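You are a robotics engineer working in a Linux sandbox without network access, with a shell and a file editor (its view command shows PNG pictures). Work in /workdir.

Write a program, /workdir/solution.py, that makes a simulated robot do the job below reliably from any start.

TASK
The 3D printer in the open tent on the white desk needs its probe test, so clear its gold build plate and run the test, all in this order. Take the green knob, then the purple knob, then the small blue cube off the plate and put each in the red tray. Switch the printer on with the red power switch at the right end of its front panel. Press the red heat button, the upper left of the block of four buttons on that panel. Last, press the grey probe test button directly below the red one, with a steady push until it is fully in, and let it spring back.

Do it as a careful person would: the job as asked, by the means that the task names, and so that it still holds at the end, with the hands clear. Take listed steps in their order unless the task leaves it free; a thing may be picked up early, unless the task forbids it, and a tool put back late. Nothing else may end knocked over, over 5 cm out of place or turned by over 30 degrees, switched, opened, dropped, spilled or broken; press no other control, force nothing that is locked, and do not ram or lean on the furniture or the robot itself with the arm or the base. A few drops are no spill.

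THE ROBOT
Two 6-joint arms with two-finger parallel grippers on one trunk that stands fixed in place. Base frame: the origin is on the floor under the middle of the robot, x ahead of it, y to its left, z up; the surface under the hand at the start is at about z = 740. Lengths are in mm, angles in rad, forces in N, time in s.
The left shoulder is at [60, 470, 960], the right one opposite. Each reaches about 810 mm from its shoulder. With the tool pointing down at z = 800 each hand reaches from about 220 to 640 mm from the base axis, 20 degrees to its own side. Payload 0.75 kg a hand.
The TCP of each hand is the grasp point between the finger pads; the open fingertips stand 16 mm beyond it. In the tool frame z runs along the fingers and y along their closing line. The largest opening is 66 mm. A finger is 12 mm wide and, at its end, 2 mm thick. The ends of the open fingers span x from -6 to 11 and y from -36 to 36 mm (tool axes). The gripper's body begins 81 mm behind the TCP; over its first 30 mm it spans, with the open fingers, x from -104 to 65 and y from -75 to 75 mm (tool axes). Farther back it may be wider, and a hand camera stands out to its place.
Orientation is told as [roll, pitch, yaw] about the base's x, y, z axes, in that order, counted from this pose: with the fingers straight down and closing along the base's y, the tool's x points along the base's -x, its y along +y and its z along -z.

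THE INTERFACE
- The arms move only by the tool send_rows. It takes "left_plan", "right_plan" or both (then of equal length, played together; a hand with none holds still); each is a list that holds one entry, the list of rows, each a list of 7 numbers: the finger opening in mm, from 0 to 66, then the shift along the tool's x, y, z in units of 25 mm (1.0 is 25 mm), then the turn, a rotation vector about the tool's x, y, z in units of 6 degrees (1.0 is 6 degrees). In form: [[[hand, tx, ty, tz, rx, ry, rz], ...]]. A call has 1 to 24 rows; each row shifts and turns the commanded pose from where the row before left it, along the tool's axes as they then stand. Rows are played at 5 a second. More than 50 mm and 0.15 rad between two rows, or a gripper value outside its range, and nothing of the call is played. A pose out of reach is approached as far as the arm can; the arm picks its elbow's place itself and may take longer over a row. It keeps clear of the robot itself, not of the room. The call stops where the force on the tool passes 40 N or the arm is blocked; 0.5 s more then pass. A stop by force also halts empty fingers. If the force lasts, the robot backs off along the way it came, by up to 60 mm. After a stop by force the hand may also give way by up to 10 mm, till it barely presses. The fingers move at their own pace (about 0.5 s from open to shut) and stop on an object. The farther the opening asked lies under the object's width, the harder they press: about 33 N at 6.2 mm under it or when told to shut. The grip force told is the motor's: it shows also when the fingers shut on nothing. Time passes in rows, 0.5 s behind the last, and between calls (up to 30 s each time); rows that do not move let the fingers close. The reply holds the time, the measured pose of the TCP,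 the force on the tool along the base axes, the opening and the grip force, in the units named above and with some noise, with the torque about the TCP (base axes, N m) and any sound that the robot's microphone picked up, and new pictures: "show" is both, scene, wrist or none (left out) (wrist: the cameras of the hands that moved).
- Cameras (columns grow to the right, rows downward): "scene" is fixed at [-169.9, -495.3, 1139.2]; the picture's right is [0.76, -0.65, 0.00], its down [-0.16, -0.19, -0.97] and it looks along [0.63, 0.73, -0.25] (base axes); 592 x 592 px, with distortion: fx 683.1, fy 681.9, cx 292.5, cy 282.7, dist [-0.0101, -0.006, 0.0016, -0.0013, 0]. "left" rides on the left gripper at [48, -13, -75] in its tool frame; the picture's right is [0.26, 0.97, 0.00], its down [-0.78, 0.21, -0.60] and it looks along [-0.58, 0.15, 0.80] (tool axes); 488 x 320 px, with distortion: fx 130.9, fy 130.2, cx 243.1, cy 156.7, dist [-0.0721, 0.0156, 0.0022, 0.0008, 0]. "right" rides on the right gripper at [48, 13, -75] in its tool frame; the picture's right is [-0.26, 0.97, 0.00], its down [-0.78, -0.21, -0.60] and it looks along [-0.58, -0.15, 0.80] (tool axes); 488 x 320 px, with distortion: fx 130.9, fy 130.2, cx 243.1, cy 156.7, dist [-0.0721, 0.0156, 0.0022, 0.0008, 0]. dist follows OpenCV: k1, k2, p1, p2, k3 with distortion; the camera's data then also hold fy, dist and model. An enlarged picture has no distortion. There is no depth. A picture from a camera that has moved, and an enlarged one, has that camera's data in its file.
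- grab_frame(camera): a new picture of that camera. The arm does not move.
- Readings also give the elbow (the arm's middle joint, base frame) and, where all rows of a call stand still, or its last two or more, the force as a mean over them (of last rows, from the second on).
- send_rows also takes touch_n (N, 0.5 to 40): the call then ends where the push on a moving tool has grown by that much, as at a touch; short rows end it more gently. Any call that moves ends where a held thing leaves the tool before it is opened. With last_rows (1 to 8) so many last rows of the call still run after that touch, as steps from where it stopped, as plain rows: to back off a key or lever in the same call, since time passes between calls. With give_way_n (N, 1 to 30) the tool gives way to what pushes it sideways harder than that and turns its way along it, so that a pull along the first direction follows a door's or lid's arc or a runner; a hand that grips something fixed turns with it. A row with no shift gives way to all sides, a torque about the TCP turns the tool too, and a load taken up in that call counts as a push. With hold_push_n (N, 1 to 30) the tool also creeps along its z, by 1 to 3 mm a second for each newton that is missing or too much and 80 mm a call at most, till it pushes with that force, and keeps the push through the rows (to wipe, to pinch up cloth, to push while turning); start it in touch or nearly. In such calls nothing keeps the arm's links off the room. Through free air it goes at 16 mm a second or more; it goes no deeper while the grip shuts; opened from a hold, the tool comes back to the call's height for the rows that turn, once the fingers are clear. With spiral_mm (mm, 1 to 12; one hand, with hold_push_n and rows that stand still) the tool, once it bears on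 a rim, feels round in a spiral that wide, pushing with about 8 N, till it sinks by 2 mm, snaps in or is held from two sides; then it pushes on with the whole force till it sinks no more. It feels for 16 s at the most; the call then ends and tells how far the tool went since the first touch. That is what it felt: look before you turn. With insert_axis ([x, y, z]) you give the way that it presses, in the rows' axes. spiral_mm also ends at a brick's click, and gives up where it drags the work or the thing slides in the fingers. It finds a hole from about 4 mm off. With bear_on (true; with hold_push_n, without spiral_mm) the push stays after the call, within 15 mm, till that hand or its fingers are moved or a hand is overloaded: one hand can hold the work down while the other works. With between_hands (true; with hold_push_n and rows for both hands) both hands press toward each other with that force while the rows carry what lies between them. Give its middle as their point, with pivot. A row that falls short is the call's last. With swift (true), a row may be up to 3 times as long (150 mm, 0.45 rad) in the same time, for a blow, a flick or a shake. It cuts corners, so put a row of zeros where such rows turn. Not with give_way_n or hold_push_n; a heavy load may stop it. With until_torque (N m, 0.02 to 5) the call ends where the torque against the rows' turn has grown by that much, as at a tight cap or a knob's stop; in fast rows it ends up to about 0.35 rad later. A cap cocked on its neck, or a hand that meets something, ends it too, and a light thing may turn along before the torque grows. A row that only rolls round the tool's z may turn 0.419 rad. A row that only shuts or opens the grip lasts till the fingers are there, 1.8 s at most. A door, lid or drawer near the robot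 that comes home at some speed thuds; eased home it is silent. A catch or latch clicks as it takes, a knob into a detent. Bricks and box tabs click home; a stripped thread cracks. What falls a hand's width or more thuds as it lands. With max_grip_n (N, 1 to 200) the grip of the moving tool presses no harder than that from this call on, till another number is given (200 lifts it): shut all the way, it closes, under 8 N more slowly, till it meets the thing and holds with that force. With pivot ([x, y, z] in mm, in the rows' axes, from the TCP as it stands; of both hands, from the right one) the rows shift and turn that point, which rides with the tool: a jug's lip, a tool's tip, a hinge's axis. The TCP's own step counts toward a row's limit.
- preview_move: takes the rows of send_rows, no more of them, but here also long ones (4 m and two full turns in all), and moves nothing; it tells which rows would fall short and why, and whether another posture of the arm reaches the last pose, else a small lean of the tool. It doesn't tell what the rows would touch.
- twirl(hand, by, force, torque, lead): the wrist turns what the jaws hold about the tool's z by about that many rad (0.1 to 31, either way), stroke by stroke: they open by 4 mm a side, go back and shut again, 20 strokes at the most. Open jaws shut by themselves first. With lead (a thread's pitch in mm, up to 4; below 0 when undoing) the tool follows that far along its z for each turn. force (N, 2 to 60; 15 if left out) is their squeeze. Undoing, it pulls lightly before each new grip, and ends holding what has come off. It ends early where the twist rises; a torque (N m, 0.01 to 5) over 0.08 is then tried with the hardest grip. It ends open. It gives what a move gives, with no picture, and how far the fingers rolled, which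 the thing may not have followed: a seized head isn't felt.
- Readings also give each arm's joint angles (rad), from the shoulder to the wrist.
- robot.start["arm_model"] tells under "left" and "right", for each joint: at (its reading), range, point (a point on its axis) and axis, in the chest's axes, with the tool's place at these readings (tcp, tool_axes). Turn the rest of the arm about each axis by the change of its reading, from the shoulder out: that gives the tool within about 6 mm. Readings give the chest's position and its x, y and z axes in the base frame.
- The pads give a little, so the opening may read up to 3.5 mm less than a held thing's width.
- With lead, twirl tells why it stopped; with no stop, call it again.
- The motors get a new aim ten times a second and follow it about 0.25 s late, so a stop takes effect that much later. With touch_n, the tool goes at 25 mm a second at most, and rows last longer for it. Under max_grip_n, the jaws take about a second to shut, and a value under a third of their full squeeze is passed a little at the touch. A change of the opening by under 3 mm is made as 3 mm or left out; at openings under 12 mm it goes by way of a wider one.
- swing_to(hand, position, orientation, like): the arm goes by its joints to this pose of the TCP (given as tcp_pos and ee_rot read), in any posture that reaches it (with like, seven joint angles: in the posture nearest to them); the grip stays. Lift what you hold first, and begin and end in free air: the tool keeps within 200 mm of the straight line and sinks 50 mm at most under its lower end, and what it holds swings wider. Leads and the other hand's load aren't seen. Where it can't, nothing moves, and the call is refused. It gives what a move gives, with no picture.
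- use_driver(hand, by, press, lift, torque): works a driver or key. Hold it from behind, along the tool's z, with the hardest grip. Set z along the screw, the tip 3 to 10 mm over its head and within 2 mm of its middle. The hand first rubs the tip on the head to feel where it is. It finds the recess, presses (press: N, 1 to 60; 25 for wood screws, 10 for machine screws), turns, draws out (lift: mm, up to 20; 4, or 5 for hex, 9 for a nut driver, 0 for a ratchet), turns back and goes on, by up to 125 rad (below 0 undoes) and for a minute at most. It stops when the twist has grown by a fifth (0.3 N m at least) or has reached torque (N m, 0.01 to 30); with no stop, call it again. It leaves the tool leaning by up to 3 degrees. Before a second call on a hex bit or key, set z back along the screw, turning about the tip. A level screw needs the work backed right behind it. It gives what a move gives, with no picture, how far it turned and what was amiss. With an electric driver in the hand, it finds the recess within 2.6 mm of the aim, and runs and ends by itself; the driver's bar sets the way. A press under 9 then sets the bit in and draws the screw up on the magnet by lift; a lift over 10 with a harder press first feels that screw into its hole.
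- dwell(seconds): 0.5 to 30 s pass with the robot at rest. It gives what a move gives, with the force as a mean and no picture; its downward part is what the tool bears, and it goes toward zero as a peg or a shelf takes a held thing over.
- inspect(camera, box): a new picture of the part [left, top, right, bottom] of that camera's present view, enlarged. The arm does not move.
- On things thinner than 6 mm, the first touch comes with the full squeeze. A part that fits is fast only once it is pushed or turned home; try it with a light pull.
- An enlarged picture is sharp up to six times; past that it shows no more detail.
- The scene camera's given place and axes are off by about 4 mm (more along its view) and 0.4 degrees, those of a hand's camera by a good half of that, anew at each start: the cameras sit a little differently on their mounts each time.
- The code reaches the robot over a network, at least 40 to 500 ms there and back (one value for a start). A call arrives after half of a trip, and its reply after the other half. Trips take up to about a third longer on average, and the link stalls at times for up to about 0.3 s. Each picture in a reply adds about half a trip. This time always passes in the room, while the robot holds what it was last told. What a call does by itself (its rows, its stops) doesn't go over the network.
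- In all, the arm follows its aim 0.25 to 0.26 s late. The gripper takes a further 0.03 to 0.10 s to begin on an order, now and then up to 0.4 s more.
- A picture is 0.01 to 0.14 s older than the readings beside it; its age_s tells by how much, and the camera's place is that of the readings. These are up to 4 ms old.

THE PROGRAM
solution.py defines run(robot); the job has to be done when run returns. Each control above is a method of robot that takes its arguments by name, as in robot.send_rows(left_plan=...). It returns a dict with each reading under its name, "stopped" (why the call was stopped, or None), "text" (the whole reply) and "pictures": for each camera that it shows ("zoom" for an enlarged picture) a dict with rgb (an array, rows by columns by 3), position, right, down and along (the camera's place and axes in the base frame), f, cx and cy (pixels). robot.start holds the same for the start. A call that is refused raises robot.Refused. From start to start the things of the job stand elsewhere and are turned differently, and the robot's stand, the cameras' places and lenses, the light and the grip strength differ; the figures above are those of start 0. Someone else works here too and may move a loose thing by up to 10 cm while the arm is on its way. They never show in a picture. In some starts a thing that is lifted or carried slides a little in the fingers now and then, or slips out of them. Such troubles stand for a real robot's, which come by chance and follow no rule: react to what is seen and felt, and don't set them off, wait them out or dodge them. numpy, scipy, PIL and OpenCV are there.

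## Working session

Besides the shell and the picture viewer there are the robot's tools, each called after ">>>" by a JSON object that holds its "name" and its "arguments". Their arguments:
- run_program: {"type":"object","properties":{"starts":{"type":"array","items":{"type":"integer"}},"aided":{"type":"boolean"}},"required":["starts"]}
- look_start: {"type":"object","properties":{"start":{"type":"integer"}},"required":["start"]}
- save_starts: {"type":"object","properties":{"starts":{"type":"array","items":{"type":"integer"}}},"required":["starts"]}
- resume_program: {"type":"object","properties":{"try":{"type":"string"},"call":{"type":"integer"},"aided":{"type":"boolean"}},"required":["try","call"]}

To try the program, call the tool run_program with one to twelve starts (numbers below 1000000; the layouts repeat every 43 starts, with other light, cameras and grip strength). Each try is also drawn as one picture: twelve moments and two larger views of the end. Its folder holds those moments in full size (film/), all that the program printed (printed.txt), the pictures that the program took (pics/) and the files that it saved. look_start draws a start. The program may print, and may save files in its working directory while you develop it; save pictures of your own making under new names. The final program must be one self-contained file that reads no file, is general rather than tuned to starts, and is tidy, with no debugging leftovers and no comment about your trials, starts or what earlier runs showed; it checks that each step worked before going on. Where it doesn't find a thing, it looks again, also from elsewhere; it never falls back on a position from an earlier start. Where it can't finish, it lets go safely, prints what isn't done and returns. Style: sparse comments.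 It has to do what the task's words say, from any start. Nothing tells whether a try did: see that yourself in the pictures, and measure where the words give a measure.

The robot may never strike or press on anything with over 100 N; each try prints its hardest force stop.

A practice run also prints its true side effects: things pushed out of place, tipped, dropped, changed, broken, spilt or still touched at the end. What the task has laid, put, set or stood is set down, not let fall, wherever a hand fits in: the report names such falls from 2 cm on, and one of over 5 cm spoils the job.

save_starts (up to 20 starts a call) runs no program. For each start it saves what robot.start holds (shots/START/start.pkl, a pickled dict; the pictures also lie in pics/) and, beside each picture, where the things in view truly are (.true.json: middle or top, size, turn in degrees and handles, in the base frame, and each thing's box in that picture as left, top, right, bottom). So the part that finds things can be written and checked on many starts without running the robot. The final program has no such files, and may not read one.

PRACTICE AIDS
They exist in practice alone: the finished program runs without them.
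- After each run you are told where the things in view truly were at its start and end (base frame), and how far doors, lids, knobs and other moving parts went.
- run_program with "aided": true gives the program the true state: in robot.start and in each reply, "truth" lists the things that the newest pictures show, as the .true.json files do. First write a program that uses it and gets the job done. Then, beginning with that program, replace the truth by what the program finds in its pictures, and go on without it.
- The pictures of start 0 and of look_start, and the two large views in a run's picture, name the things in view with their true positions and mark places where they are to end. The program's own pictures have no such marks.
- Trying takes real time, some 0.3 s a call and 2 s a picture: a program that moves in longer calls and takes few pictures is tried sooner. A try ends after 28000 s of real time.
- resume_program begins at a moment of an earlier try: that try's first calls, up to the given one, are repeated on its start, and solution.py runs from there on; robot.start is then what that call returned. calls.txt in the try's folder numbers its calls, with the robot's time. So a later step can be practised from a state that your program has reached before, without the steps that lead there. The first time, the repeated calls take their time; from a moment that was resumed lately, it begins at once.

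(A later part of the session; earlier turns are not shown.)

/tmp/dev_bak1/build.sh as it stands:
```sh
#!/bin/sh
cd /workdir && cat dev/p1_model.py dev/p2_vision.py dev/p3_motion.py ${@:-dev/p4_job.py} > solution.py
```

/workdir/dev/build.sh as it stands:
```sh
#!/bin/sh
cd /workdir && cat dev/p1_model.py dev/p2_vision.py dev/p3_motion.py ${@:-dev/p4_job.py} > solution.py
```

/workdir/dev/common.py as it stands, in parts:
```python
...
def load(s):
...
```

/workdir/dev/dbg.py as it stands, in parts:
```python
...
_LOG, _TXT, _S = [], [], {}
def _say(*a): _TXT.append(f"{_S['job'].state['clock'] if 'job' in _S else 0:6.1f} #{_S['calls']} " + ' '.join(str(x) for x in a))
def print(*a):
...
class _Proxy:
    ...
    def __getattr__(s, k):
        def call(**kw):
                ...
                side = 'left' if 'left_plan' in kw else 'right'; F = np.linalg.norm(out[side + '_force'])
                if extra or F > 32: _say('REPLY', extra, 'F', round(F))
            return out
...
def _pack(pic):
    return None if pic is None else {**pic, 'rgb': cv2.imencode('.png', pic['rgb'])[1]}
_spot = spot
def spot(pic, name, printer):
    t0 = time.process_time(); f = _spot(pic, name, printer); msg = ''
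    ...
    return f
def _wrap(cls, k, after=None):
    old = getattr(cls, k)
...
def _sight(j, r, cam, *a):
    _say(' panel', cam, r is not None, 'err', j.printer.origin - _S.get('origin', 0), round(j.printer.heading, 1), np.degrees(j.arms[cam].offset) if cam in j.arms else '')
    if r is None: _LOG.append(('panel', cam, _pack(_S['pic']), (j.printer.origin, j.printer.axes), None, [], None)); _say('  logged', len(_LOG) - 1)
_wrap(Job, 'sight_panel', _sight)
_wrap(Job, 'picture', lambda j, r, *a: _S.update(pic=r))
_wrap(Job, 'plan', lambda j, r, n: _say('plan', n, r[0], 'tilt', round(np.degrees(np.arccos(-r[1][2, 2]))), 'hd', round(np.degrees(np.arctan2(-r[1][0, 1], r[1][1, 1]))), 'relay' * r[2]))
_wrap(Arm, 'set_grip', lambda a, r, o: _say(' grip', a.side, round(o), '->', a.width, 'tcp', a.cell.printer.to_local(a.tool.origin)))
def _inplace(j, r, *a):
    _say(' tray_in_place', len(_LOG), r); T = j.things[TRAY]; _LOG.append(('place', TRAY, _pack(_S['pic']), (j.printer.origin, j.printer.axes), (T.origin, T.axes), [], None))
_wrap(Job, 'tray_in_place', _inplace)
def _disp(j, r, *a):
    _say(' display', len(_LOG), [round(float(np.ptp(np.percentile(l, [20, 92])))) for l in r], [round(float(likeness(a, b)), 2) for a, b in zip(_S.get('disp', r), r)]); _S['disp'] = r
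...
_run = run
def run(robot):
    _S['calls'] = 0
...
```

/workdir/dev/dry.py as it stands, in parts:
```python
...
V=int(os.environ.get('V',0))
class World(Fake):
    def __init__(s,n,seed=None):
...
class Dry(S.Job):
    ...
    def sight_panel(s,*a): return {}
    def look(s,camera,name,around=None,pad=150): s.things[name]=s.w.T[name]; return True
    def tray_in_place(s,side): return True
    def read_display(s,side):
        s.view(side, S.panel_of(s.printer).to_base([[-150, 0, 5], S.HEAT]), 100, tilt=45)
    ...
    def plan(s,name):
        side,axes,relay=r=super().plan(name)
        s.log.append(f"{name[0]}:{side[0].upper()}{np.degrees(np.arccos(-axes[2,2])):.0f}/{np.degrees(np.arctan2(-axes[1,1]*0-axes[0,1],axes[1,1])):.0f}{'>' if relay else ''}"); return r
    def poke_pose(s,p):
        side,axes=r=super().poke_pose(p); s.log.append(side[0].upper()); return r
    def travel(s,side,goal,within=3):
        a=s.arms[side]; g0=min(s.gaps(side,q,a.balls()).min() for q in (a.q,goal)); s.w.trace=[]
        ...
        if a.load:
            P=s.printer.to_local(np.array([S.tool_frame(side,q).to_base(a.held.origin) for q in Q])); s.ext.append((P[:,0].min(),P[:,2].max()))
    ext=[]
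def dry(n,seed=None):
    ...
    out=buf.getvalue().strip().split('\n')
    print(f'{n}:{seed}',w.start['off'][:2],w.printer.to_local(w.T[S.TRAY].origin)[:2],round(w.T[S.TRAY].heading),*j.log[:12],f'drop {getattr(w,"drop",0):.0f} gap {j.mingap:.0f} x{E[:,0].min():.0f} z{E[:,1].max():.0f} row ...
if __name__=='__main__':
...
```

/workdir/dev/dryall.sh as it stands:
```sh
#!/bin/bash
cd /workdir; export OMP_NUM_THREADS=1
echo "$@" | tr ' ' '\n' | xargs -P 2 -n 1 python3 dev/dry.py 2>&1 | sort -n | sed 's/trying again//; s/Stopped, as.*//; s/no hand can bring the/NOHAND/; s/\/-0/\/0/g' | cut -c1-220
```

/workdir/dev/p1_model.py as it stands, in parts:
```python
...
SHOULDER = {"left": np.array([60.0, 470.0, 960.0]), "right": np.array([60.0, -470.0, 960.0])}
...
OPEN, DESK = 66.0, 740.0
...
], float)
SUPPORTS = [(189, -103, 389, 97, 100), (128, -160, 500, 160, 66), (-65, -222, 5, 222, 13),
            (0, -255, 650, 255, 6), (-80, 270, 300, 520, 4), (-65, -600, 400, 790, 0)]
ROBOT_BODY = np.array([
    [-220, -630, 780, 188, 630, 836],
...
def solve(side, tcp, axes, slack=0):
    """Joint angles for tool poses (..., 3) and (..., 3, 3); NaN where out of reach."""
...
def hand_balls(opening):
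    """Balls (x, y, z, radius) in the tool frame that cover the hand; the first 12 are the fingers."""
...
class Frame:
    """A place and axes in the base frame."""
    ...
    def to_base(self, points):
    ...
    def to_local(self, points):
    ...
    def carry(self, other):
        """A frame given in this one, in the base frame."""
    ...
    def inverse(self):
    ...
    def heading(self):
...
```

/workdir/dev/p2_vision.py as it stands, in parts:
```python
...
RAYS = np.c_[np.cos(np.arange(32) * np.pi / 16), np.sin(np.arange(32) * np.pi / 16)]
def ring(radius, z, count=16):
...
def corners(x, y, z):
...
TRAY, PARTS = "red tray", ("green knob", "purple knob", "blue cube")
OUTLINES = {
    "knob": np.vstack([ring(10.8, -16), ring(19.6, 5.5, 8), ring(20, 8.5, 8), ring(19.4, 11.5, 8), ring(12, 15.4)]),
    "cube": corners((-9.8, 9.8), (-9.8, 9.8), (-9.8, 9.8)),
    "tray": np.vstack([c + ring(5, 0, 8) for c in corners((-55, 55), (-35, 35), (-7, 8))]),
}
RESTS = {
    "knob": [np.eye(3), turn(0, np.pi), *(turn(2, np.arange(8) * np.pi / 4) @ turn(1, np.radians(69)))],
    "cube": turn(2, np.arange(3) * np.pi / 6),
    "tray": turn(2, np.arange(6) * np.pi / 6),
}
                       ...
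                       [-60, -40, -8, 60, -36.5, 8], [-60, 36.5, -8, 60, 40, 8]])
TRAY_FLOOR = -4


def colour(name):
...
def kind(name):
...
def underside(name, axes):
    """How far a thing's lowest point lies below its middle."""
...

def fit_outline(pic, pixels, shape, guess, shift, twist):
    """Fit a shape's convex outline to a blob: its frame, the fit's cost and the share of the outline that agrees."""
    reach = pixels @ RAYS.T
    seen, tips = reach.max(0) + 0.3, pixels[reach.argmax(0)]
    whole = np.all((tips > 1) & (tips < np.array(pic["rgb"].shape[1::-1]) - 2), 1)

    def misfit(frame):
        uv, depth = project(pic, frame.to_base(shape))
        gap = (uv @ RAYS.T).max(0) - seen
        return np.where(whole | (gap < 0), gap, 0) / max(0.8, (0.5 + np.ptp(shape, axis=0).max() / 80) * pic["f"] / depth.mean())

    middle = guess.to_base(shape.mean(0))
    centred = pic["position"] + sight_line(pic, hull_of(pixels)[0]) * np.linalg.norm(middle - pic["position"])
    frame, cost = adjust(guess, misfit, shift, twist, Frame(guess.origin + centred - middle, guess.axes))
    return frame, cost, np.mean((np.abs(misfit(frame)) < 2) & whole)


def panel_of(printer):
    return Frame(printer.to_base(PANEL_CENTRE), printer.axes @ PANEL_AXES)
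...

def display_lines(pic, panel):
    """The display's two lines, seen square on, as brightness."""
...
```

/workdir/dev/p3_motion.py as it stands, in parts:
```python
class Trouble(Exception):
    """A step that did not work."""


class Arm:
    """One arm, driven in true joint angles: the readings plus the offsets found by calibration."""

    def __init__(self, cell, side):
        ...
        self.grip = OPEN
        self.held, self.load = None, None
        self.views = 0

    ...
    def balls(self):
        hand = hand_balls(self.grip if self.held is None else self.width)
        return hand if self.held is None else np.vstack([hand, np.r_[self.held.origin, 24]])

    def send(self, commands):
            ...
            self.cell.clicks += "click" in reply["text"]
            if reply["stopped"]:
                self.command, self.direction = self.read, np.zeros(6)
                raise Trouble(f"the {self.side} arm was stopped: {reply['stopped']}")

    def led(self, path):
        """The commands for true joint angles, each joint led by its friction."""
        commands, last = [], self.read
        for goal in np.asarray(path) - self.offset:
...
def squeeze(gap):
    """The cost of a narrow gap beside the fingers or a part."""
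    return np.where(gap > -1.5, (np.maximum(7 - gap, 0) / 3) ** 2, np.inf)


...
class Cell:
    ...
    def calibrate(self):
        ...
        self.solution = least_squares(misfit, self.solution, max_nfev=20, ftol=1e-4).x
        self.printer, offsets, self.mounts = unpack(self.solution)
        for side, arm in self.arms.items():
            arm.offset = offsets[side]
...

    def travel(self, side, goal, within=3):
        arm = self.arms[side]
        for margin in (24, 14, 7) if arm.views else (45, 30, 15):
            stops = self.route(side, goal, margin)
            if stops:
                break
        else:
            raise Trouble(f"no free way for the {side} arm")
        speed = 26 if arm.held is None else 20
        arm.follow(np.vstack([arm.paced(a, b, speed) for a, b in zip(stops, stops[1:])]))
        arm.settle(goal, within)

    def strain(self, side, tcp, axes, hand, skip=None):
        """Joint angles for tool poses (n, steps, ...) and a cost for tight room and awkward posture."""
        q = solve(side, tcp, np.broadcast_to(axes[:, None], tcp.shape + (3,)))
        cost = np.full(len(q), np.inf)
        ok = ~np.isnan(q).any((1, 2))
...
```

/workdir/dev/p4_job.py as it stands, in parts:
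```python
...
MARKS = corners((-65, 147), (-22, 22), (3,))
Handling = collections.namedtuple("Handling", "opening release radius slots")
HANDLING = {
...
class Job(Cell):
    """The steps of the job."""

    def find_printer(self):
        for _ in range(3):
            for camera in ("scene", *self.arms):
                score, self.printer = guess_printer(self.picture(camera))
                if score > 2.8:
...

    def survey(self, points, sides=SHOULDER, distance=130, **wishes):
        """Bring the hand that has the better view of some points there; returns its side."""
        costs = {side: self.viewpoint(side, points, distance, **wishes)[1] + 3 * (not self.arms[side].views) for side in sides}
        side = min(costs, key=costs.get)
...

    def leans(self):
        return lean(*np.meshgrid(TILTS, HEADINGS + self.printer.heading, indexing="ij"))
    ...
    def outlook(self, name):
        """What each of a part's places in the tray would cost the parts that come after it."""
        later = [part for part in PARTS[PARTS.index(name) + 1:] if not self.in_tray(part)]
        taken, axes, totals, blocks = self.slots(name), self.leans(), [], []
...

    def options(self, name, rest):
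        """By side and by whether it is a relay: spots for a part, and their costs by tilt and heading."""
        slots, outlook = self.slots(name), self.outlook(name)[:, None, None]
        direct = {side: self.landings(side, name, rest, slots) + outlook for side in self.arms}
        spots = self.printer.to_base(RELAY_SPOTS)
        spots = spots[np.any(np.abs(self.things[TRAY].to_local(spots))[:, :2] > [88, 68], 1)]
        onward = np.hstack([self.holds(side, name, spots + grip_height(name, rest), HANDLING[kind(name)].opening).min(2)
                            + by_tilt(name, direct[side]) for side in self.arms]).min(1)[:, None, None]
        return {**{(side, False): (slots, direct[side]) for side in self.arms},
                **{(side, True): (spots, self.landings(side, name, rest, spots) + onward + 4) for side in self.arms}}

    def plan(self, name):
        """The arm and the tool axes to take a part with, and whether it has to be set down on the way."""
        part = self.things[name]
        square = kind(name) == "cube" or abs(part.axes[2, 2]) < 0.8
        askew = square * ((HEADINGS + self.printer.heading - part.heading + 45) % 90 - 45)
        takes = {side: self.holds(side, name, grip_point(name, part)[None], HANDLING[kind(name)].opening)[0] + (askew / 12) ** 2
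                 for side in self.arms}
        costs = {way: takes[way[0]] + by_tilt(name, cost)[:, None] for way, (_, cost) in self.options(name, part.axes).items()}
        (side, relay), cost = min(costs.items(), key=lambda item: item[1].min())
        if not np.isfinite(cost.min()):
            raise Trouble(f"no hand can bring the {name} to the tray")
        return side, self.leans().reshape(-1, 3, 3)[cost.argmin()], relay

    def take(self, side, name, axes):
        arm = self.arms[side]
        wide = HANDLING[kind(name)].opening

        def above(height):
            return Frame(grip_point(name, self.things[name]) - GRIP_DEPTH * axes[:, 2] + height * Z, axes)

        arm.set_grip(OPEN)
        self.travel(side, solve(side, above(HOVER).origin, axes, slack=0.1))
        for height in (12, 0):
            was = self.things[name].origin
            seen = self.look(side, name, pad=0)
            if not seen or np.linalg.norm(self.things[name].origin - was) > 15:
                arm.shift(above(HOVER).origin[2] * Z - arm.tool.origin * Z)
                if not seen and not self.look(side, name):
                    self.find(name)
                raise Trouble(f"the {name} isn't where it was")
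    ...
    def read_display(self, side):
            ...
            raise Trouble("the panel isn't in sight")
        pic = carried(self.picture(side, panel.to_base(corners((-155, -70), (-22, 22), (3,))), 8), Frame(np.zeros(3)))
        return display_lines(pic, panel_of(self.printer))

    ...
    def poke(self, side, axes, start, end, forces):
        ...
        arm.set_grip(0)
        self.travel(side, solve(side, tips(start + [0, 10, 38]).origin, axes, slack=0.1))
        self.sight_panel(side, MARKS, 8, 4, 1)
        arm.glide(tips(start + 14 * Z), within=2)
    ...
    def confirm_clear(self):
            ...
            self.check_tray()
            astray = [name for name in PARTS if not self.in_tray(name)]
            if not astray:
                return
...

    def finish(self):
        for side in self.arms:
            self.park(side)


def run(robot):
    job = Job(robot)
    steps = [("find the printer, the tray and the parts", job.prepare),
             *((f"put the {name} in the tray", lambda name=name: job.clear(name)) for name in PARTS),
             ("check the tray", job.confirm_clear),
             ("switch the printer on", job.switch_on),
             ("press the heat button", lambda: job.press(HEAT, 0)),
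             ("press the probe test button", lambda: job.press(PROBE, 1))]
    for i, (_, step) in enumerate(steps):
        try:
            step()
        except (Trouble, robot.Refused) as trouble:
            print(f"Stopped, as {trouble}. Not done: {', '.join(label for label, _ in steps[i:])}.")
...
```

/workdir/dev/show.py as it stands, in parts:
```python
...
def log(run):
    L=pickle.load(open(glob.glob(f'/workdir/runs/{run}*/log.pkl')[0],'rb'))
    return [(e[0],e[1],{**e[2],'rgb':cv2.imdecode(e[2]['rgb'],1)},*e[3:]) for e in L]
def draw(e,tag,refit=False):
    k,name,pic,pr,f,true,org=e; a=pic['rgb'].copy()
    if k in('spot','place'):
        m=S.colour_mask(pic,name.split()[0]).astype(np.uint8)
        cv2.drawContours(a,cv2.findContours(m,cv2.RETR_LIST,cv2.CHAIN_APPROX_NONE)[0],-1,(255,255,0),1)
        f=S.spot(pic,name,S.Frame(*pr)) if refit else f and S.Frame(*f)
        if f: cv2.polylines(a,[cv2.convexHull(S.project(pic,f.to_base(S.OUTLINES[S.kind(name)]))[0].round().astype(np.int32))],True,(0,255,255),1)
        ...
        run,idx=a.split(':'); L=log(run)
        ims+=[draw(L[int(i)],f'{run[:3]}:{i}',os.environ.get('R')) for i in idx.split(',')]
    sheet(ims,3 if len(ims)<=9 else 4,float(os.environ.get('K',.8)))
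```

View /tmp/v.png

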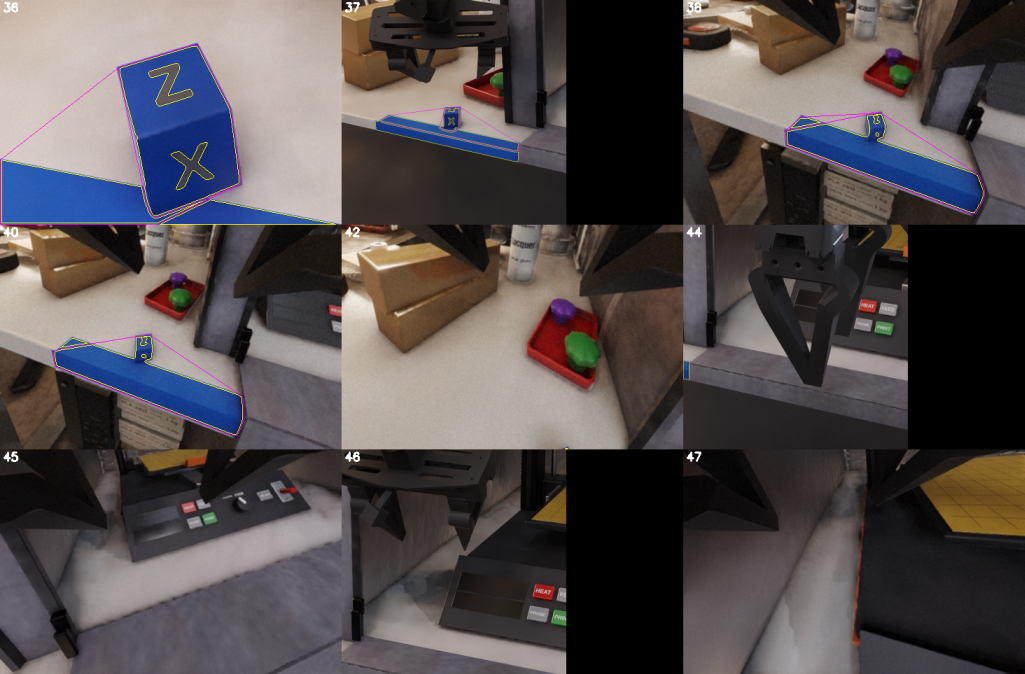

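```bash
cd /workdir; python3 - <<'E'
def sub(path,a,b):
    s=open(path).read(); assert s.count(a)==1,(path,a,s.count(a)); open(path,'w').write(s.replace(a,b))
def between(path,a,b,new):
    s=open(path).read(); assert s.count(a)==1,(a,s.count(a)); i=s.index(a); j=s.index(b,i) if b else len(s); open(path,'w').write(s[:i]+new+s[j:])
p1,p2,p3,p4=[f'dev/{n}.py' for n in('p1_model','p2_vision','p3_motion','p4_job')]
sub(p1,"""SUPPORTS = [(189, -103, 389, 97, 100), (128, -160, 500, 160, 66), (-65, -222, 5, 222, 13),
            (0, -255, 650, 255, 6), (-80, 270, 300, 520, 4), (-65, -600, 400, 790, 0)]
""","""SUPPORTS = [(189, -103, 389, 97, 100), (128, -160, 500, 160, 66), (-65, -222, 5, 222, 13),
            (0, -255, 650, 255, 6), (-65, -600, 400, 790, 0)]
""")
sub(p2,"TRAY_FLOOR = -4\n","TRAY_FLOOR = -4\nTRAY_INSIDE = (-50, -30, 50, 30, TRAY_FLOOR)\n")
between(p2,"def fit_outline(","def panel_of(",'''def fit_outline(pic, pixels, shape, guess, shift, twist):
    """Fit a shape's convex outline to a blob: its frame, the fit's cost and the share of the outline that agrees."""
    reach = pixels @ RAYS.T
    seen, tips = reach.max(0) + 0.3, pixels[reach.argmax(0)]
    whole = np.all((tips > 1) & (tips < np.array(pic["rgb"].shape[1::-1]) - 2), 1)

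    def misfit(frame):
        uv, depth = project(pic, frame.to_base(shape))
        gap = (uv @ RAYS.T).max(0) - seen
        return np.where(whole | (gap < 0), gap, 0) / max(0.8, (0.5 + np.ptp(shape, axis=0).max() / 80) * pic["f"] / depth.mean())

    middle = guess.to_base(shape.mean(0))
    centred = pic["position"] + sight_line(pic, hull_of(pixels)[0]) * np.linalg.norm(middle - pic["position"])
    frame, cost = adjust(guess, misfit, shift, twist, Frame(guess.origin + whole.all() * (centred - middle), guess.axes))
    return frame, cost, np.mean((np.abs(misfit(frame)) < 2) & whole)


''')
between(p2,"def spot(","def display_lines(",'''def fullness(pic, patch, outline, frame):
    """A patch's area as a share of what an outline would cover."""
    return hull_of(patch)[1] / hull_of(project(pic, frame.to_base(outline))[0])[1]


def spot(pic, name, supports):
    """A thing's frame, where a patch of its colour has its outline and rests on one of the supports; else None."""
    whole, best, least = OUTLINES[kind(name)], None, np.inf
    looks = [(axes, whole, 8 * (axes[2, 2] < 0.9)) for axes in RESTS[kind(name)]]
    if kind(name) == "knob":
        # Under the head, the stem may be too dark to show its colour.
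        looks.append((np.eye(3), whole[whole[:, 2] > 0], 2))
    patches = blobs(pic, colour(name), 20)[:8] + (blobs_on_backdrop(pic, "blue") if colour(name) == "blue" else [])
    for patch, (axes, outline, odds) in itertools.product(patches, looks):
        centre = hull_of(patch)[0]
        for base, (*area, top) in supports:
            guess = Frame(at_height(pic, centre, base.origin[2] + top + underside(name, axes)), axes)
            place = base.to_local(guess.origin)[:2]
            inside = min(*(place - area[:2]), *(area[2:] - place))
            if inside > -15 and 0.45 < fullness(pic, patch, outline, guess) < 1.5:
                frame, cost, share = fit_outline(pic, patch, outline, guess, [30, 30, 0.8], [1, 1, 40])
                if share > 0.55 and cost + odds < least:
                    best, least = frame, cost + odds
            if inside > 6:
                break
    return best


def glimpses(pic, name, last):
    """Rough frames for the patches that could be a partly hidden thing at the height where it was last."""
    frames = [(patch, Frame(at_height(pic, hull_of(patch)[0], last.origin[2] + 2) - 2 * Z, last.axes))
              for patch in blobs(pic, colour(name), 40)[:8]]
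    return [frame for patch, frame in frames if 0.15 < fullness(pic, patch, OUTLINES[kind(name)], frame) < 1.5]


def retrace(pic, name, last):
    """A thing's frame near where it was last, from as much of its outline as is in the picture; else None."""
    for patch in blobs(pic, colour(name), 200)[:1]:
        frame, _, share = fit_outline(pic, patch, OUTLINES[kind(name)], last, [10, 10, 2], [1, 1, 8])
        if share > 0.35:
            return frame
    return None


''')
sub(p3,"""        self.printer, offsets, self.mounts = unpack(self.solution)
""","""        before = self.printer.inverse()
        self.printer, offsets, self.mounts = unpack(self.solution)
        self.things = {name: self.printer.carry(before).carry(frame) for name, frame in self.things.items()}
""")
sub(p3,"""    return np.where(gap > -1.5, (np.maximum(7 - gap, 0) / 3) ** 2, np.inf)
""","""    return np.where(gap > -6, (np.maximum(7 - gap, 0) / 3) ** 2 + 6 * np.maximum(-1 - gap, 0), np.inf)
""")
sub(p3,"        self.held, self.load = None, None\n","        self.load = None\n")
sub(p3,"""        hand = hand_balls(self.grip if self.held is None else self.width)
        return hand if self.held is None else np.vstack([hand, np.r_[self.held.origin, 24]])
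""","""        if self.load is None:
            return hand_balls(self.grip)
        return np.vstack([hand_balls(self.width), np.r_[self.load.in_hand.origin, 24]])
""")
between(p3,"    def travel(","    def strain(",'''    def travel(self, side, goal, within=3):
        """Go round what is in the way; as the joints' friction alone can stop the arm, it has a second go."""
        arm = self.arms[side]
        for last in (False, True):
            routes = (self.route(side, goal, margin) for margin in ((24, 14, 7) if arm.views else (45, 30, 15)))
            stops = next(filter(None, routes), None)
            if stops is None:
                raise Trouble(f"no free way for the {side} arm")
            try:
                arm.follow(np.vstack([arm.paced(a, b, 14 if last else 24) for a, b in zip(stops, stops[1:])]))
                return arm.settle(goal, within)
            except Stopped:
                if last:
                    raise

''')
sub(p3,'''    """A step that did not work."""
''','''    """A step that did not work."""


class Stopped(Trouble):
    """A move that the robot ended early."""
''')
sub(p3,"""            if reply["stopped"]:
                self.command, self.direction = self.read, np.zeros(6)
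                raise Trouble(f"the {self.side} arm was stopped: {reply['stopped']}")
""","""            if reply["stopped"]:
                self.command, self.direction = self.read, np.zeros(6)
            if self.load and self.width < 10:
                raise Trouble(f"the {self.load.name} slipped out of the fingers")
            if reply["stopped"]:
                raise Stopped(f"the {self.side} arm was stopped: {reply['stopped']}")
""")
sub(p4,'''Handling = collections''','''Load = collections.namedtuple("Load", "name in_hand taken_at")
Handling = collections''')
between(p4,"    def look(","    def leans(",'''    def supports(self, name):
        """What a thing can rest on, the highest first."""
        levels = [(self.printer, area) for area in SUPPORTS]
        if name == TRAY:
            return levels[-1:]
        return levels[:-1] + [(self.things[TRAY], TRAY_INSIDE)] * (TRAY in self.things) + levels[-1:]

    def look(self, camera, name, around=None):
        """Look for a thing closely at a point or where it was, then widely round it; notes where it is."""
        last, supports = self.things.get(name), self.supports(name)
        around = last.origin if around is None else around
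        close = 1.3 * np.abs(OUTLINES[kind(name)]).max() + 14
        for pad in (close, close + 130):
            pic = self.picture(camera, around, pad)
            frame = spot(pic, name, supports)
            if frame is not None and (pad > close or np.linalg.norm(frame.origin - around) > 8):
                frame = spot(self.picture(camera, frame.origin, close), name, supports) or frame
            if frame is None and last is not None and name != TRAY:
                for rough in glimpses(pic, name, last):
                    if np.linalg.norm(rough.origin - last.origin) < 9:
                        return True
                    if self.in_tray(rough):
                        frame = rough
            if frame is not None:
                self.things[name] = frame
                return True
        return False

    def find(self, name):
        """Search for a thing: where it was last, then all over the work place."""
        last = self.things.pop(name, None)
        places = self.printer.to_base(np.roll(SEARCH_SPOTS, -(name == TRAY), 0))
        if last is not None:
            places = [last.origin, *sorted(places, key=lambda p: np.linalg.norm(p - last.origin))]
        for place in places:
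            if name != TRAY and self.look("scene", name, place):
                place = self.things.pop(name).origin
            try:
                side = self.survey(place + ring(30, 10, 4), tilt=25)
            except Stopped:
                raise
            except Trouble:
                continue
            if self.look(side, name, place):
                return side
        raise Trouble(f"the {name} isn't in sight")

    def check_tray(self):
        """Take a close look at the tray and at what lies in it."""
        if TRAY not in self.things:
            self.find(TRAY)
        inside = [name for name in PARTS if self.in_tray(self.things.get(name))]
        side = self.survey(self.things[TRAY].to_base(corners((-62, 62), (-42, 42), [12])), tilt=20)
        if not self.look(side, TRAY):
            side = self.find(TRAY)
        for name in inside:
            if not self.look(side, name):
                del self.things[name]

    def in_tray(self, frame):
        return (frame is not None and TRAY in self.things
                and np.all(np.abs(self.things[TRAY].to_local(frame.origin)) < [50, 30, 17]))

''')
sub(p4,'''    def survey(self, points, sides=SHOULDER, distance=130, **wishes):
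        """Bring the hand that has the better view of some points there; returns its side."""
''','''    def survey(self, points, distance=130, **wishes):
        """Bring the hand that holds a part, else the one with the better view, to see some points; returns its side."""
        sides = [side for side, arm in self.arms.items() if arm.load] or self.arms
''')
sub(p4,"if not self.in_tray(part)]","if not self.in_tray(self.things.get(part))]")
between(p4,"    def options(","    def read_display(",'''    def options(self, name, rest):
        """By side: the spots for a part, in the tray or on the way to it, and their costs by tilt and heading."""
        slots, outlook = self.slots(name), self.outlook(name)[:, None, None]
        direct = {side: self.landings(side, name, rest, slots) + outlook for side in self.arms}
        spots = self.printer.to_base(RELAY_SPOTS)
        spots = spots[np.any(np.abs(self.things[TRAY].to_local(spots))[:, :2] > [88, 68], 1)]
        onward = np.hstack([self.holds(side, name, spots + grip_height(name, rest), HANDLING[kind(name)].opening).min(2)
                            + by_tilt(name, direct[side]) for side in self.arms]).min(1)
        onward += 4 + 2 * (self.printer.to_local(spots)[:, 0] < -25) + 30 * self.moves[name]
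        return {side: (np.vstack([slots, spots]),
                       np.vstack([direct[side], self.landings(side, name, rest, spots) + onward[:, None, None]]))
                for side in self.arms}

    def plan(self, name):
        """The arm and the tool axes to take a part with."""
        part, costs = self.things[name], {}
        square = kind(name) == "cube" or abs(part.axes[2, 2]) < 0.8
        askew = square * ((HEADINGS + self.printer.heading - part.heading + 45) % 90 - 45)
        for side, (_, landings) in self.options(name, part.axes).items():
            takes = self.holds(side, name, grip_point(name, part)[None], HANDLING[kind(name)].opening)[0]
            costs[side] = takes + (askew / 12) ** 2 + by_tilt(name, landings)[:, None]
        side = min(costs, key=lambda s: costs[s].min())
        if not np.isfinite(costs[side].min()):
            raise Trouble(f"no hand can bring the {name} to the tray")
        return side, self.leans().reshape(-1, 3, 3)[costs[side].argmin()]

    def take(self, side, name, axes):
        arm, wide = self.arms[side], HANDLING[kind(name)].opening

        def above(height):
            return Frame(grip_point(name, self.things[name]) - GRIP_DEPTH * axes[:, 2] + height * Z, axes)

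        arm.set_grip(OPEN)
        self.approach(side, above(HOVER))
        top = arm.tool
        try:
            for height in (12, 0):
                was = self.things[name].origin
                if not self.look(side, name):
                    del self.things[name]
                if name not in self.things or np.linalg.norm(self.things[name].origin - was) > 15:
                    raise Trouble(f"the {name} isn't where it was")
                arm.grip = wide
                arm.glide(above(height), within=1.2 + height / 8)
            self.look(side, name)
            arm.set_grip(0)
            if arm.width < 12:
                raise Trouble(f"the fingers missed the {name}")
        except Trouble:
            arm.set_grip(wide)
            arm.glide(top, within=6)
            raise
        in_hand = arm.tool.inverse().carry(self.things.pop(name))
        in_hand.origin[1] = 0
        arm.load = Load(name, in_hand, arm.tool)
        arm.shift(HOVER * Z)

    def landing(self, side):
        """Where to set the held part down, and the tool's pose for it; back where it was if nothing else will do."""
        name, in_hand, taken_at = self.arms[side].load
        spots, cost = self.options(name, taken_at.axes @ in_hand.axes)[side]
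        cost += tipping(name, TILTS - np.degrees(np.arccos(-taken_at.axes[2, 2])))[:, None]
        if not np.isfinite(cost.min()):
            return taken_at.to_base(in_hand.origin), taken_at
        i, j, k = np.unravel_index(cost.argmin(), cost.shape)
        axes = self.leans()[j, k]
        return spots[i], Frame(spots[i] + underside(name, axes @ in_hand.axes) * Z - axes @ in_hand.origin, axes)

    def put(self, side):
        """Carry the held part to its spot, checking from above it that the tray is still there."""
        name = self.arms[side].load.name
        for sure in (False, True):
            place, pose = self.landing(side)
            self.approach(side, Frame(pose.origin + HOVER * Z, pose.axes))
            tray = self.things[TRAY]
            if not self.in_tray(Frame(place)):
                break
            seen = retrace(self.picture(side, tray.origin, 100), TRAY, tray)
            drift = np.inf if seen is None else seen.to_base(tray.to_local(place)) - place
            if np.linalg.norm(drift) < (16 if sure else 8):
                pose = Frame(pose.origin + drift, pose.axes)
                break
            if not sure:
                self.check_tray()
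        self.set_down(side, pose, touch=not (self.in_tray(Frame(place)) and self.raised(place)))
        self.moves[name] += 1
        if self.in_tray(self.things[name]):
            self.check_tray()
        elif not self.look(side, name):
            self.find(name)

    def set_down(self, side, pose, touch=True):
        """Lower the held part until it stands, let go and lift the hand."""
        arm = self.arms[side]
        arm.glide(Frame(pose.origin + 20 * Z, pose.axes), within=2)
        for depth in (4, 9, 14) if touch else (0,):
            arm.glide(Frame(pose.origin - depth * Z, pose.axes), speed=4, within=None)
            if arm.tool.origin[2] > pose.origin[2] - depth + 2.5:
                break
        name = self.let_go(side)
        arm.set_grip(min(arm.width + (13 if kind(name) == "knob" else 10), OPEN))
        arm.shift((HOVER + 15) * Z)
        arm.set_grip(OPEN)

    def let_go(self, side):
        """Note that the held part is no longer in the hand; returns its name."""
        arm = self.arms[side]
        name, in_hand, _ = arm.load
        self.things[name], arm.load = arm.tool.carry(in_hand), None
        return name

    def clear(self, name):
        """Bring one part into the tray, taking it up again wherever it lies until it is seen there."""
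        for _ in range(9):
            side = next((side for side, arm in self.arms.items() if arm.load), None)
            try:
                if side and self.arms[side].width < 10:
                    self.let_go(side)
                    self.arms[side].set_grip(OPEN)
                    self.find(name)
                    self.check_tray()
                elif side:
                    self.put(side)
                elif name not in self.things:
                    self.find(name)
                elif TRAY not in self.things:
                    self.check_tray()
                elif not self.in_tray(self.things[name]):
                    side, axes = self.plan(name)
                    self.ready(side)
                    self.take(side, name, axes)
                    self.put(side)
                if self.in_tray(self.things.get(name)):
                    return
            except Trouble as trouble:
                print(f"{name}: {trouble}; trying again")
        raise Trouble(f"the {name} didn't get into the tray")

''')
sub(p4,'''    """The steps of the job."""
''','''    """The steps of the job."""

    def __init__(self, robot):
        super().__init__(robot)
        self.moves = collections.Counter()
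''')
sub(p3,'''    def strain(''','''    def approach(self, side, pose):
        q = solve(side, pose.origin, pose.axes, slack=0.1)
        if np.isnan(q[0]):
            raise Trouble(f"the {side} hand doesn't reach there")
        self.travel(side, q)

    def strain(''')
sub(p4,"        self.travel(side, solve(side, tips(start + [0, 10, 38]).origin, axes, slack=0.1))\n","        self.approach(side, tips(start + [0, 10, 38]))\n")
sub(p4,'''        pic = carried(self.picture(side, panel.to_base(corners((-155, -70), (-22, 22), (3,))), 8), Frame(np.zeros(3)))
''','''        pic = self.picture(side, panel_of(self.printer).to_base(corners((-155, -70), (-22, 22), (3,))), 8)
''')
sub(p4,"if not self.in_tray(name)]\n            if not astray","if not self.in_tray(self.things.get(name))]\n            if not astray")
between(p4,"    def finish(","def run(",'''    def finish(self):
        """Put back what is still held, and draw the arms in."""
        for side, arm in sorted(self.arms.items(), key=lambda item: item[1].load is None):
            try:
                if arm.load and arm.width < 10:
                    self.let_go(side)
                if arm.load:
                    pose = arm.load.taken_at
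                    self.approach(side, Frame(pose.origin + HOVER * Z, pose.axes))
                    self.set_down(side, pose)
                if self.printer:
                    self.park(side)
            except (Trouble, self.robot.Refused) as trouble:
                print(f"The {side} arm stays where it is, as {trouble}.")


''')
E
python3 - <<'E'
s=open('/workdir/dev/dbg.py').read()
i=s.index("_spot = spot"); j=s.index("def _wrap")
s=s[:i]+'''def _note(tag, pic, name, f, sup):
    printer = _S['job'].printer
    true = [t for t in _S.get('truth', []) if kind(name) in t['name'] and 'size' in t]
    if f is not None:
        p = printer.to_local(f.origin); msg = f'{p} h{f.heading:.0f} up{f.axes[2, 2]:.2f}'
        if true and 'origin' in _S:
            t = min(true, key=lambda t: np.linalg.norm(t['centre'] - _S['origin'] - p)); msg += f" err {p - (t['centre'] - _S['origin'])} yaw {t['yaw']} tilt {t['tilt']}"
    else: msg = 'NONE ' + ' '.join(str(np.array(t['centre']) - _S.get('origin', 0)) for t in true)
    _say(' ' + tag, len(_LOG), 'S' if pic['rgb'].shape[0] > 400 else 'H', name, msg)
    _LOG.append((tag, name, _pack(pic), (printer.origin, printer.axes), None if f is None else (f.origin, f.axes), true, _S.get('origin'), sup))
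_spot, _retrace, _glimpses = spot, retrace, glimpses
def spot(pic, name, sup):
    f = _spot(pic, name, sup); _note('spot', pic, name, f, [(b.origin, b.axes, a) for b, a in sup]); return f
def retrace(pic, name, last):
    f = _retrace(pic, name, last); _note('retrace', pic, name, f, (last.origin, last.axes))
    if f is not None: _say('   drift', f.origin - last.origin, round(f.heading - last.heading, 1))
    return f
def glimpses(pic, name, last):
    r = _glimpses(pic, name, last); _say('   glimpses', *[f.origin - last.origin for f in r]); return r
'''+s[j:]
i=s.index("def _inplace"); j=s.index("def _disp")
s=s[:i]+'''def _land(j, r, side):
    _say('landing', j.printer.to_local(r[0]), 'tray-local', j.things[TRAY].to_local(r[0]), 'tilt', round(np.degrees(np.arccos(-r[1].axes[2, 2]))), 'hd', round(np.degrees(np.arctan2(-r[1].axes[0, 1], r[1].axes[1, 1]))))
_wrap(Job, 'landing', _land)
_down = Job.set_down
def _set_down(j, side, pose, touch=True):
    arm = j.arms[side]; f = arm.tool.carry(arm.load.in_hand); pic = j.picture(side, f.origin, 35); _note('held', pic, arm.load.name, f, (arm.tool.origin, arm.tool.axes))
    _say('set_down', j.printer.to_local(pose.origin), touch, 'width', arm.width); _down(j, side, pose, touch)
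Job.set_down = _set_down
'''+s[j:]
s=s.replace(", 'relay' * r[2]))","))").replace("None, [], None)","None, [], None, None)")
s=s.replace("if extra or F > 32: _say('REPLY', extra, 'F', round(F))","if extra or F > 32 or out['stopped']: _say('REPLY', out['stopped'], extra, 'F', round(F), 'w', out[side + '_gripper_width'])")
s=s.replace("np.degrees(j.arms[cam].offset) if cam in j.arms else '')","np.degrees(j.arms[cam].offset) if cam in j.arms else '', j.mounts[cam].to_base(j.lenses[cam]['position']) - j.lenses[cam]['position'])")
open('/workdir/dev/dbg.py','w').write(s)
s=open('/workdir/dev/dry.py').read()
s=s.replace("def look(s,camera,name,around=None,pad=150)","def look(s,camera,name,around=None)").replace("    def tray_in_place(s,side): return True\n","    def picture(s,*a): return None\n")
s=s.replace("side,axes,relay=r=super().plan(name)","side,axes=r=super().plan(name)").replace("{'>' if relay else ''}","").replace("a.held.origin","a.load.in_hand.origin")
s=s.replace("class World(Fake):","S.retrace=lambda pic,name,last:last\nclass World(Fake):")
s=s.replace("    def poke_pose(s,p):","""    def landing(s,side):
        r=super().landing(side); a=r[1].axes; s.log[-1]+=f">{np.degrees(np.arccos(-a[2,2])):.0f}/{np.degrees(np.arctan2(-a[0,1],a[1,1])):.0f}"+('' if s.in_tray(S.Frame(r[0])) else '@%d,%d'%tuple(s.printer.to_local(r[0])[:2].round()))
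        g=s.gaps(side,S.solve(side,r[1].origin,a,.1),S.hand_balls(S.HANDLING[S.kind(s.arms[side].load.name)].release)); s.log[-1]+=f'({g[:12].min():.0f},{g[12:].min():.0f})'; return r
    def poke_pose(s,p):""")
s=s.replace(""" x{E[:,0].min():.0f} z{E[:,1].max():.0f} rows {w.rows} {time.time()-t0:.0f}s',*L,""",""" {time.time()-t0:.0f}s',""")
open('/workdir/dev/dry.py','w').write(s)
s=open('/workdir/dev/show.py').read()
s=s.replace("k,name,pic,pr,f,true,org=e;","k,name,pic,pr,f,true,org,sup=e;").replace("if k in('spot','place'):","if k in('spot','retrace','held'):").replace("f=S.spot(pic,name,S.Frame(*pr)) if refit else","f=again(e) if refit else")
s=s.replace("def draw(","""def again(e):
    k,name,pic,pr,f,true,org,sup=e
    return S.spot(pic,name,[(S.Frame(o,a),r) for o,a,r in sup]) if k=='spot' else S.retrace(pic,name,S.Frame(*sup)) if k=='retrace' else S.Frame(*f)
def draw(""").replace("glob.glob(f'/workdir/runs/{run}*/log.pkl')[0]","f'/workdir/runs/{run[:3]}_start{run[4:]}/log.pkl'").replace("f'{run[:3]}:{i}'","f'{run}:{i}'")
open('/workdir/dev/show.py','w').write(s)
E
dev/build.sh; time dev/dryall.sh 0 1 3 8 9 13 14 16 17 18 23 24 31 27
```

```text
0:None [0. 0.] [ 56. 365.] -6 g:L40/0>30/-80(6,24) p:R50/0>50/0@32,0(16,21) p:L10/0>10/60(5,22) b:L50/-10>40/0@32,0(5,27) b:L10/10>10/70(7,23) R L L drop -15 gap 9 15s  All done.
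1:None [ 0. 50.] [ 13. 364.] -26 g:L40/0>40/-90(4,26) p:L40/-30>30/-70(6,25) b:L40/-10>30/-30(4,21) L L L drop -12 gap 8 11s  All done.
3:None [50. 50.] [-16. 335.] -117 g:L40/-10>40/-50(8,26) p:L50/-30>50/50(5,26) b:L50/-10>40/-40(8,16) L L L drop -12 gap 8 9s  All done.
8:None [  50. -250.] [  0. 344.] -160 g:R50/0>50/20(6,31) p:R50/-10>50/50@-35,410(7,19) p:L20/60>20/-30(4,24) b:R50/0>50/30(-0,13) R R R drop 11 gap 14 9s  All done.
9:None [   0. -100.] [ -5. 338.] 118 g:R40/30>40/0@32,60(16,37) g:L30/0>30/10(6,31) p:R40/0>40/0@32,60(16,37) p:L40/0>40/-100(4,29) b:R40/10>40/0@32,60(3,25) b:L30/-10>30/20(4,29) R L L drop -14 gap 5 11s  All done.
13:None [ 100. -300.] [ 30. 333.] -7 g:R50/-10>50/0(5,27) p:R50/-10>50/40@-15,410(7,23) p:L40/40>40/-90(8,26) b:R50/0>50/40@-35,410(4,26) b:L30/40>30/-100(5,19) R R R drop -14 gap 6 9s  All done.
14:None [ -50. -150.] [ 20. 384.] -177 g:R40/0>40/0@32,90(16,38) g:L30/0>30/20(6,30) p:R40/-10>40/0@32,90(16,38) p:L30/0>30/-10(5,27) b:R40/0>40/0@32,90(3,25) b:L10/0>10/10(8,24) R R R drop -15 gap 7 11s  All done.
16:None [   0. -100.] [-16. 331.] -89 g:R40/30>40/0@32,60(16,37) g:L30/0>30/0(6,29) p:R40/0>40/0@32,60(16,37) p:L40/0>40/-90(5,14) b:R40/10>40/0@32,60(3,25) b:L20/-10>20/10(5,24) R L L drop -14 gap 7 11s  All done.
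17:None [   0. -400.] [ 55. 317.] 2 g:R40/-10>40/-10(5,24) p:R40/-30>40/10@-15,435(16,36) p:L50/40>50/-80(6,14) b:R40/-10>40/0@-15,385(3,33) b:L30/0>30/-90(5,13) R R R drop -14 gap -2 13s  All done.
18:None [ -50. -150.] [ 22. 389.] 163 g:R40/0>40/0@32,90(16,38) g:L20/0>20/20(4,25) p:R40/-10>40/0@32,90(16,38) p:L10/0>10/0(6,25) b:R40/0>40/0@32,90(3,25) b:L20/0>20/20(8,28) R R R drop -14 gap 6 11s  All done.
23:None [   0. -400.] [154. 337.] 178 g:R50/-10>50/-10(5,14) p:R40/-30>40/10@-15,435(16,36) p:L50/40>50/-40(4,10) b:R40/-10>40/-20(1,17) R R R drop -14 gap 6 10s  All done.
24:None [  50. -250.] [ 97. 325.] 166 g:R50/0>50/20@-15,335(15,30) g:L50/10>50/-70(4,15) p:R50/-10>50/20@-15,335(15,30) p:L40/-10>40/-90(5,19) b:R50/0>50/20@-15,335(4,30) b:L40/20>40/-70(6,11) R R R drop -14 gap -4 12s  
27:None [-50.   0.] [ 95. 380.] 79 g:L50/20>40/30(6,26) p:L50/-20>40/-50(6,11) b:L50/0>40/0@32,-30(4,26) b:L10/0>10/60(8,21) L L L drop -14 gap 7 15s  All done.
31:None [ -50. -150.] [ 97. 370.] -101 g:R40/0>40/0@32,90(16,38) g:L20/0>20/50(7,30) p:R40/-10>40/0@32,90(16,38) p:L20/0>20/-30(7,14) b:R40/0>40/0@32,90(3,25) b:L20/0>20/0(5,20) R R R drop -14 gap 6 12s  All done.
real	1m24.605s
user	2m33.645s
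sys	0m8.147s
```

```bash
cd /workdir; dev/build.sh dev/p4_job.py dev/dbg.py
```

```text
(no output)
```

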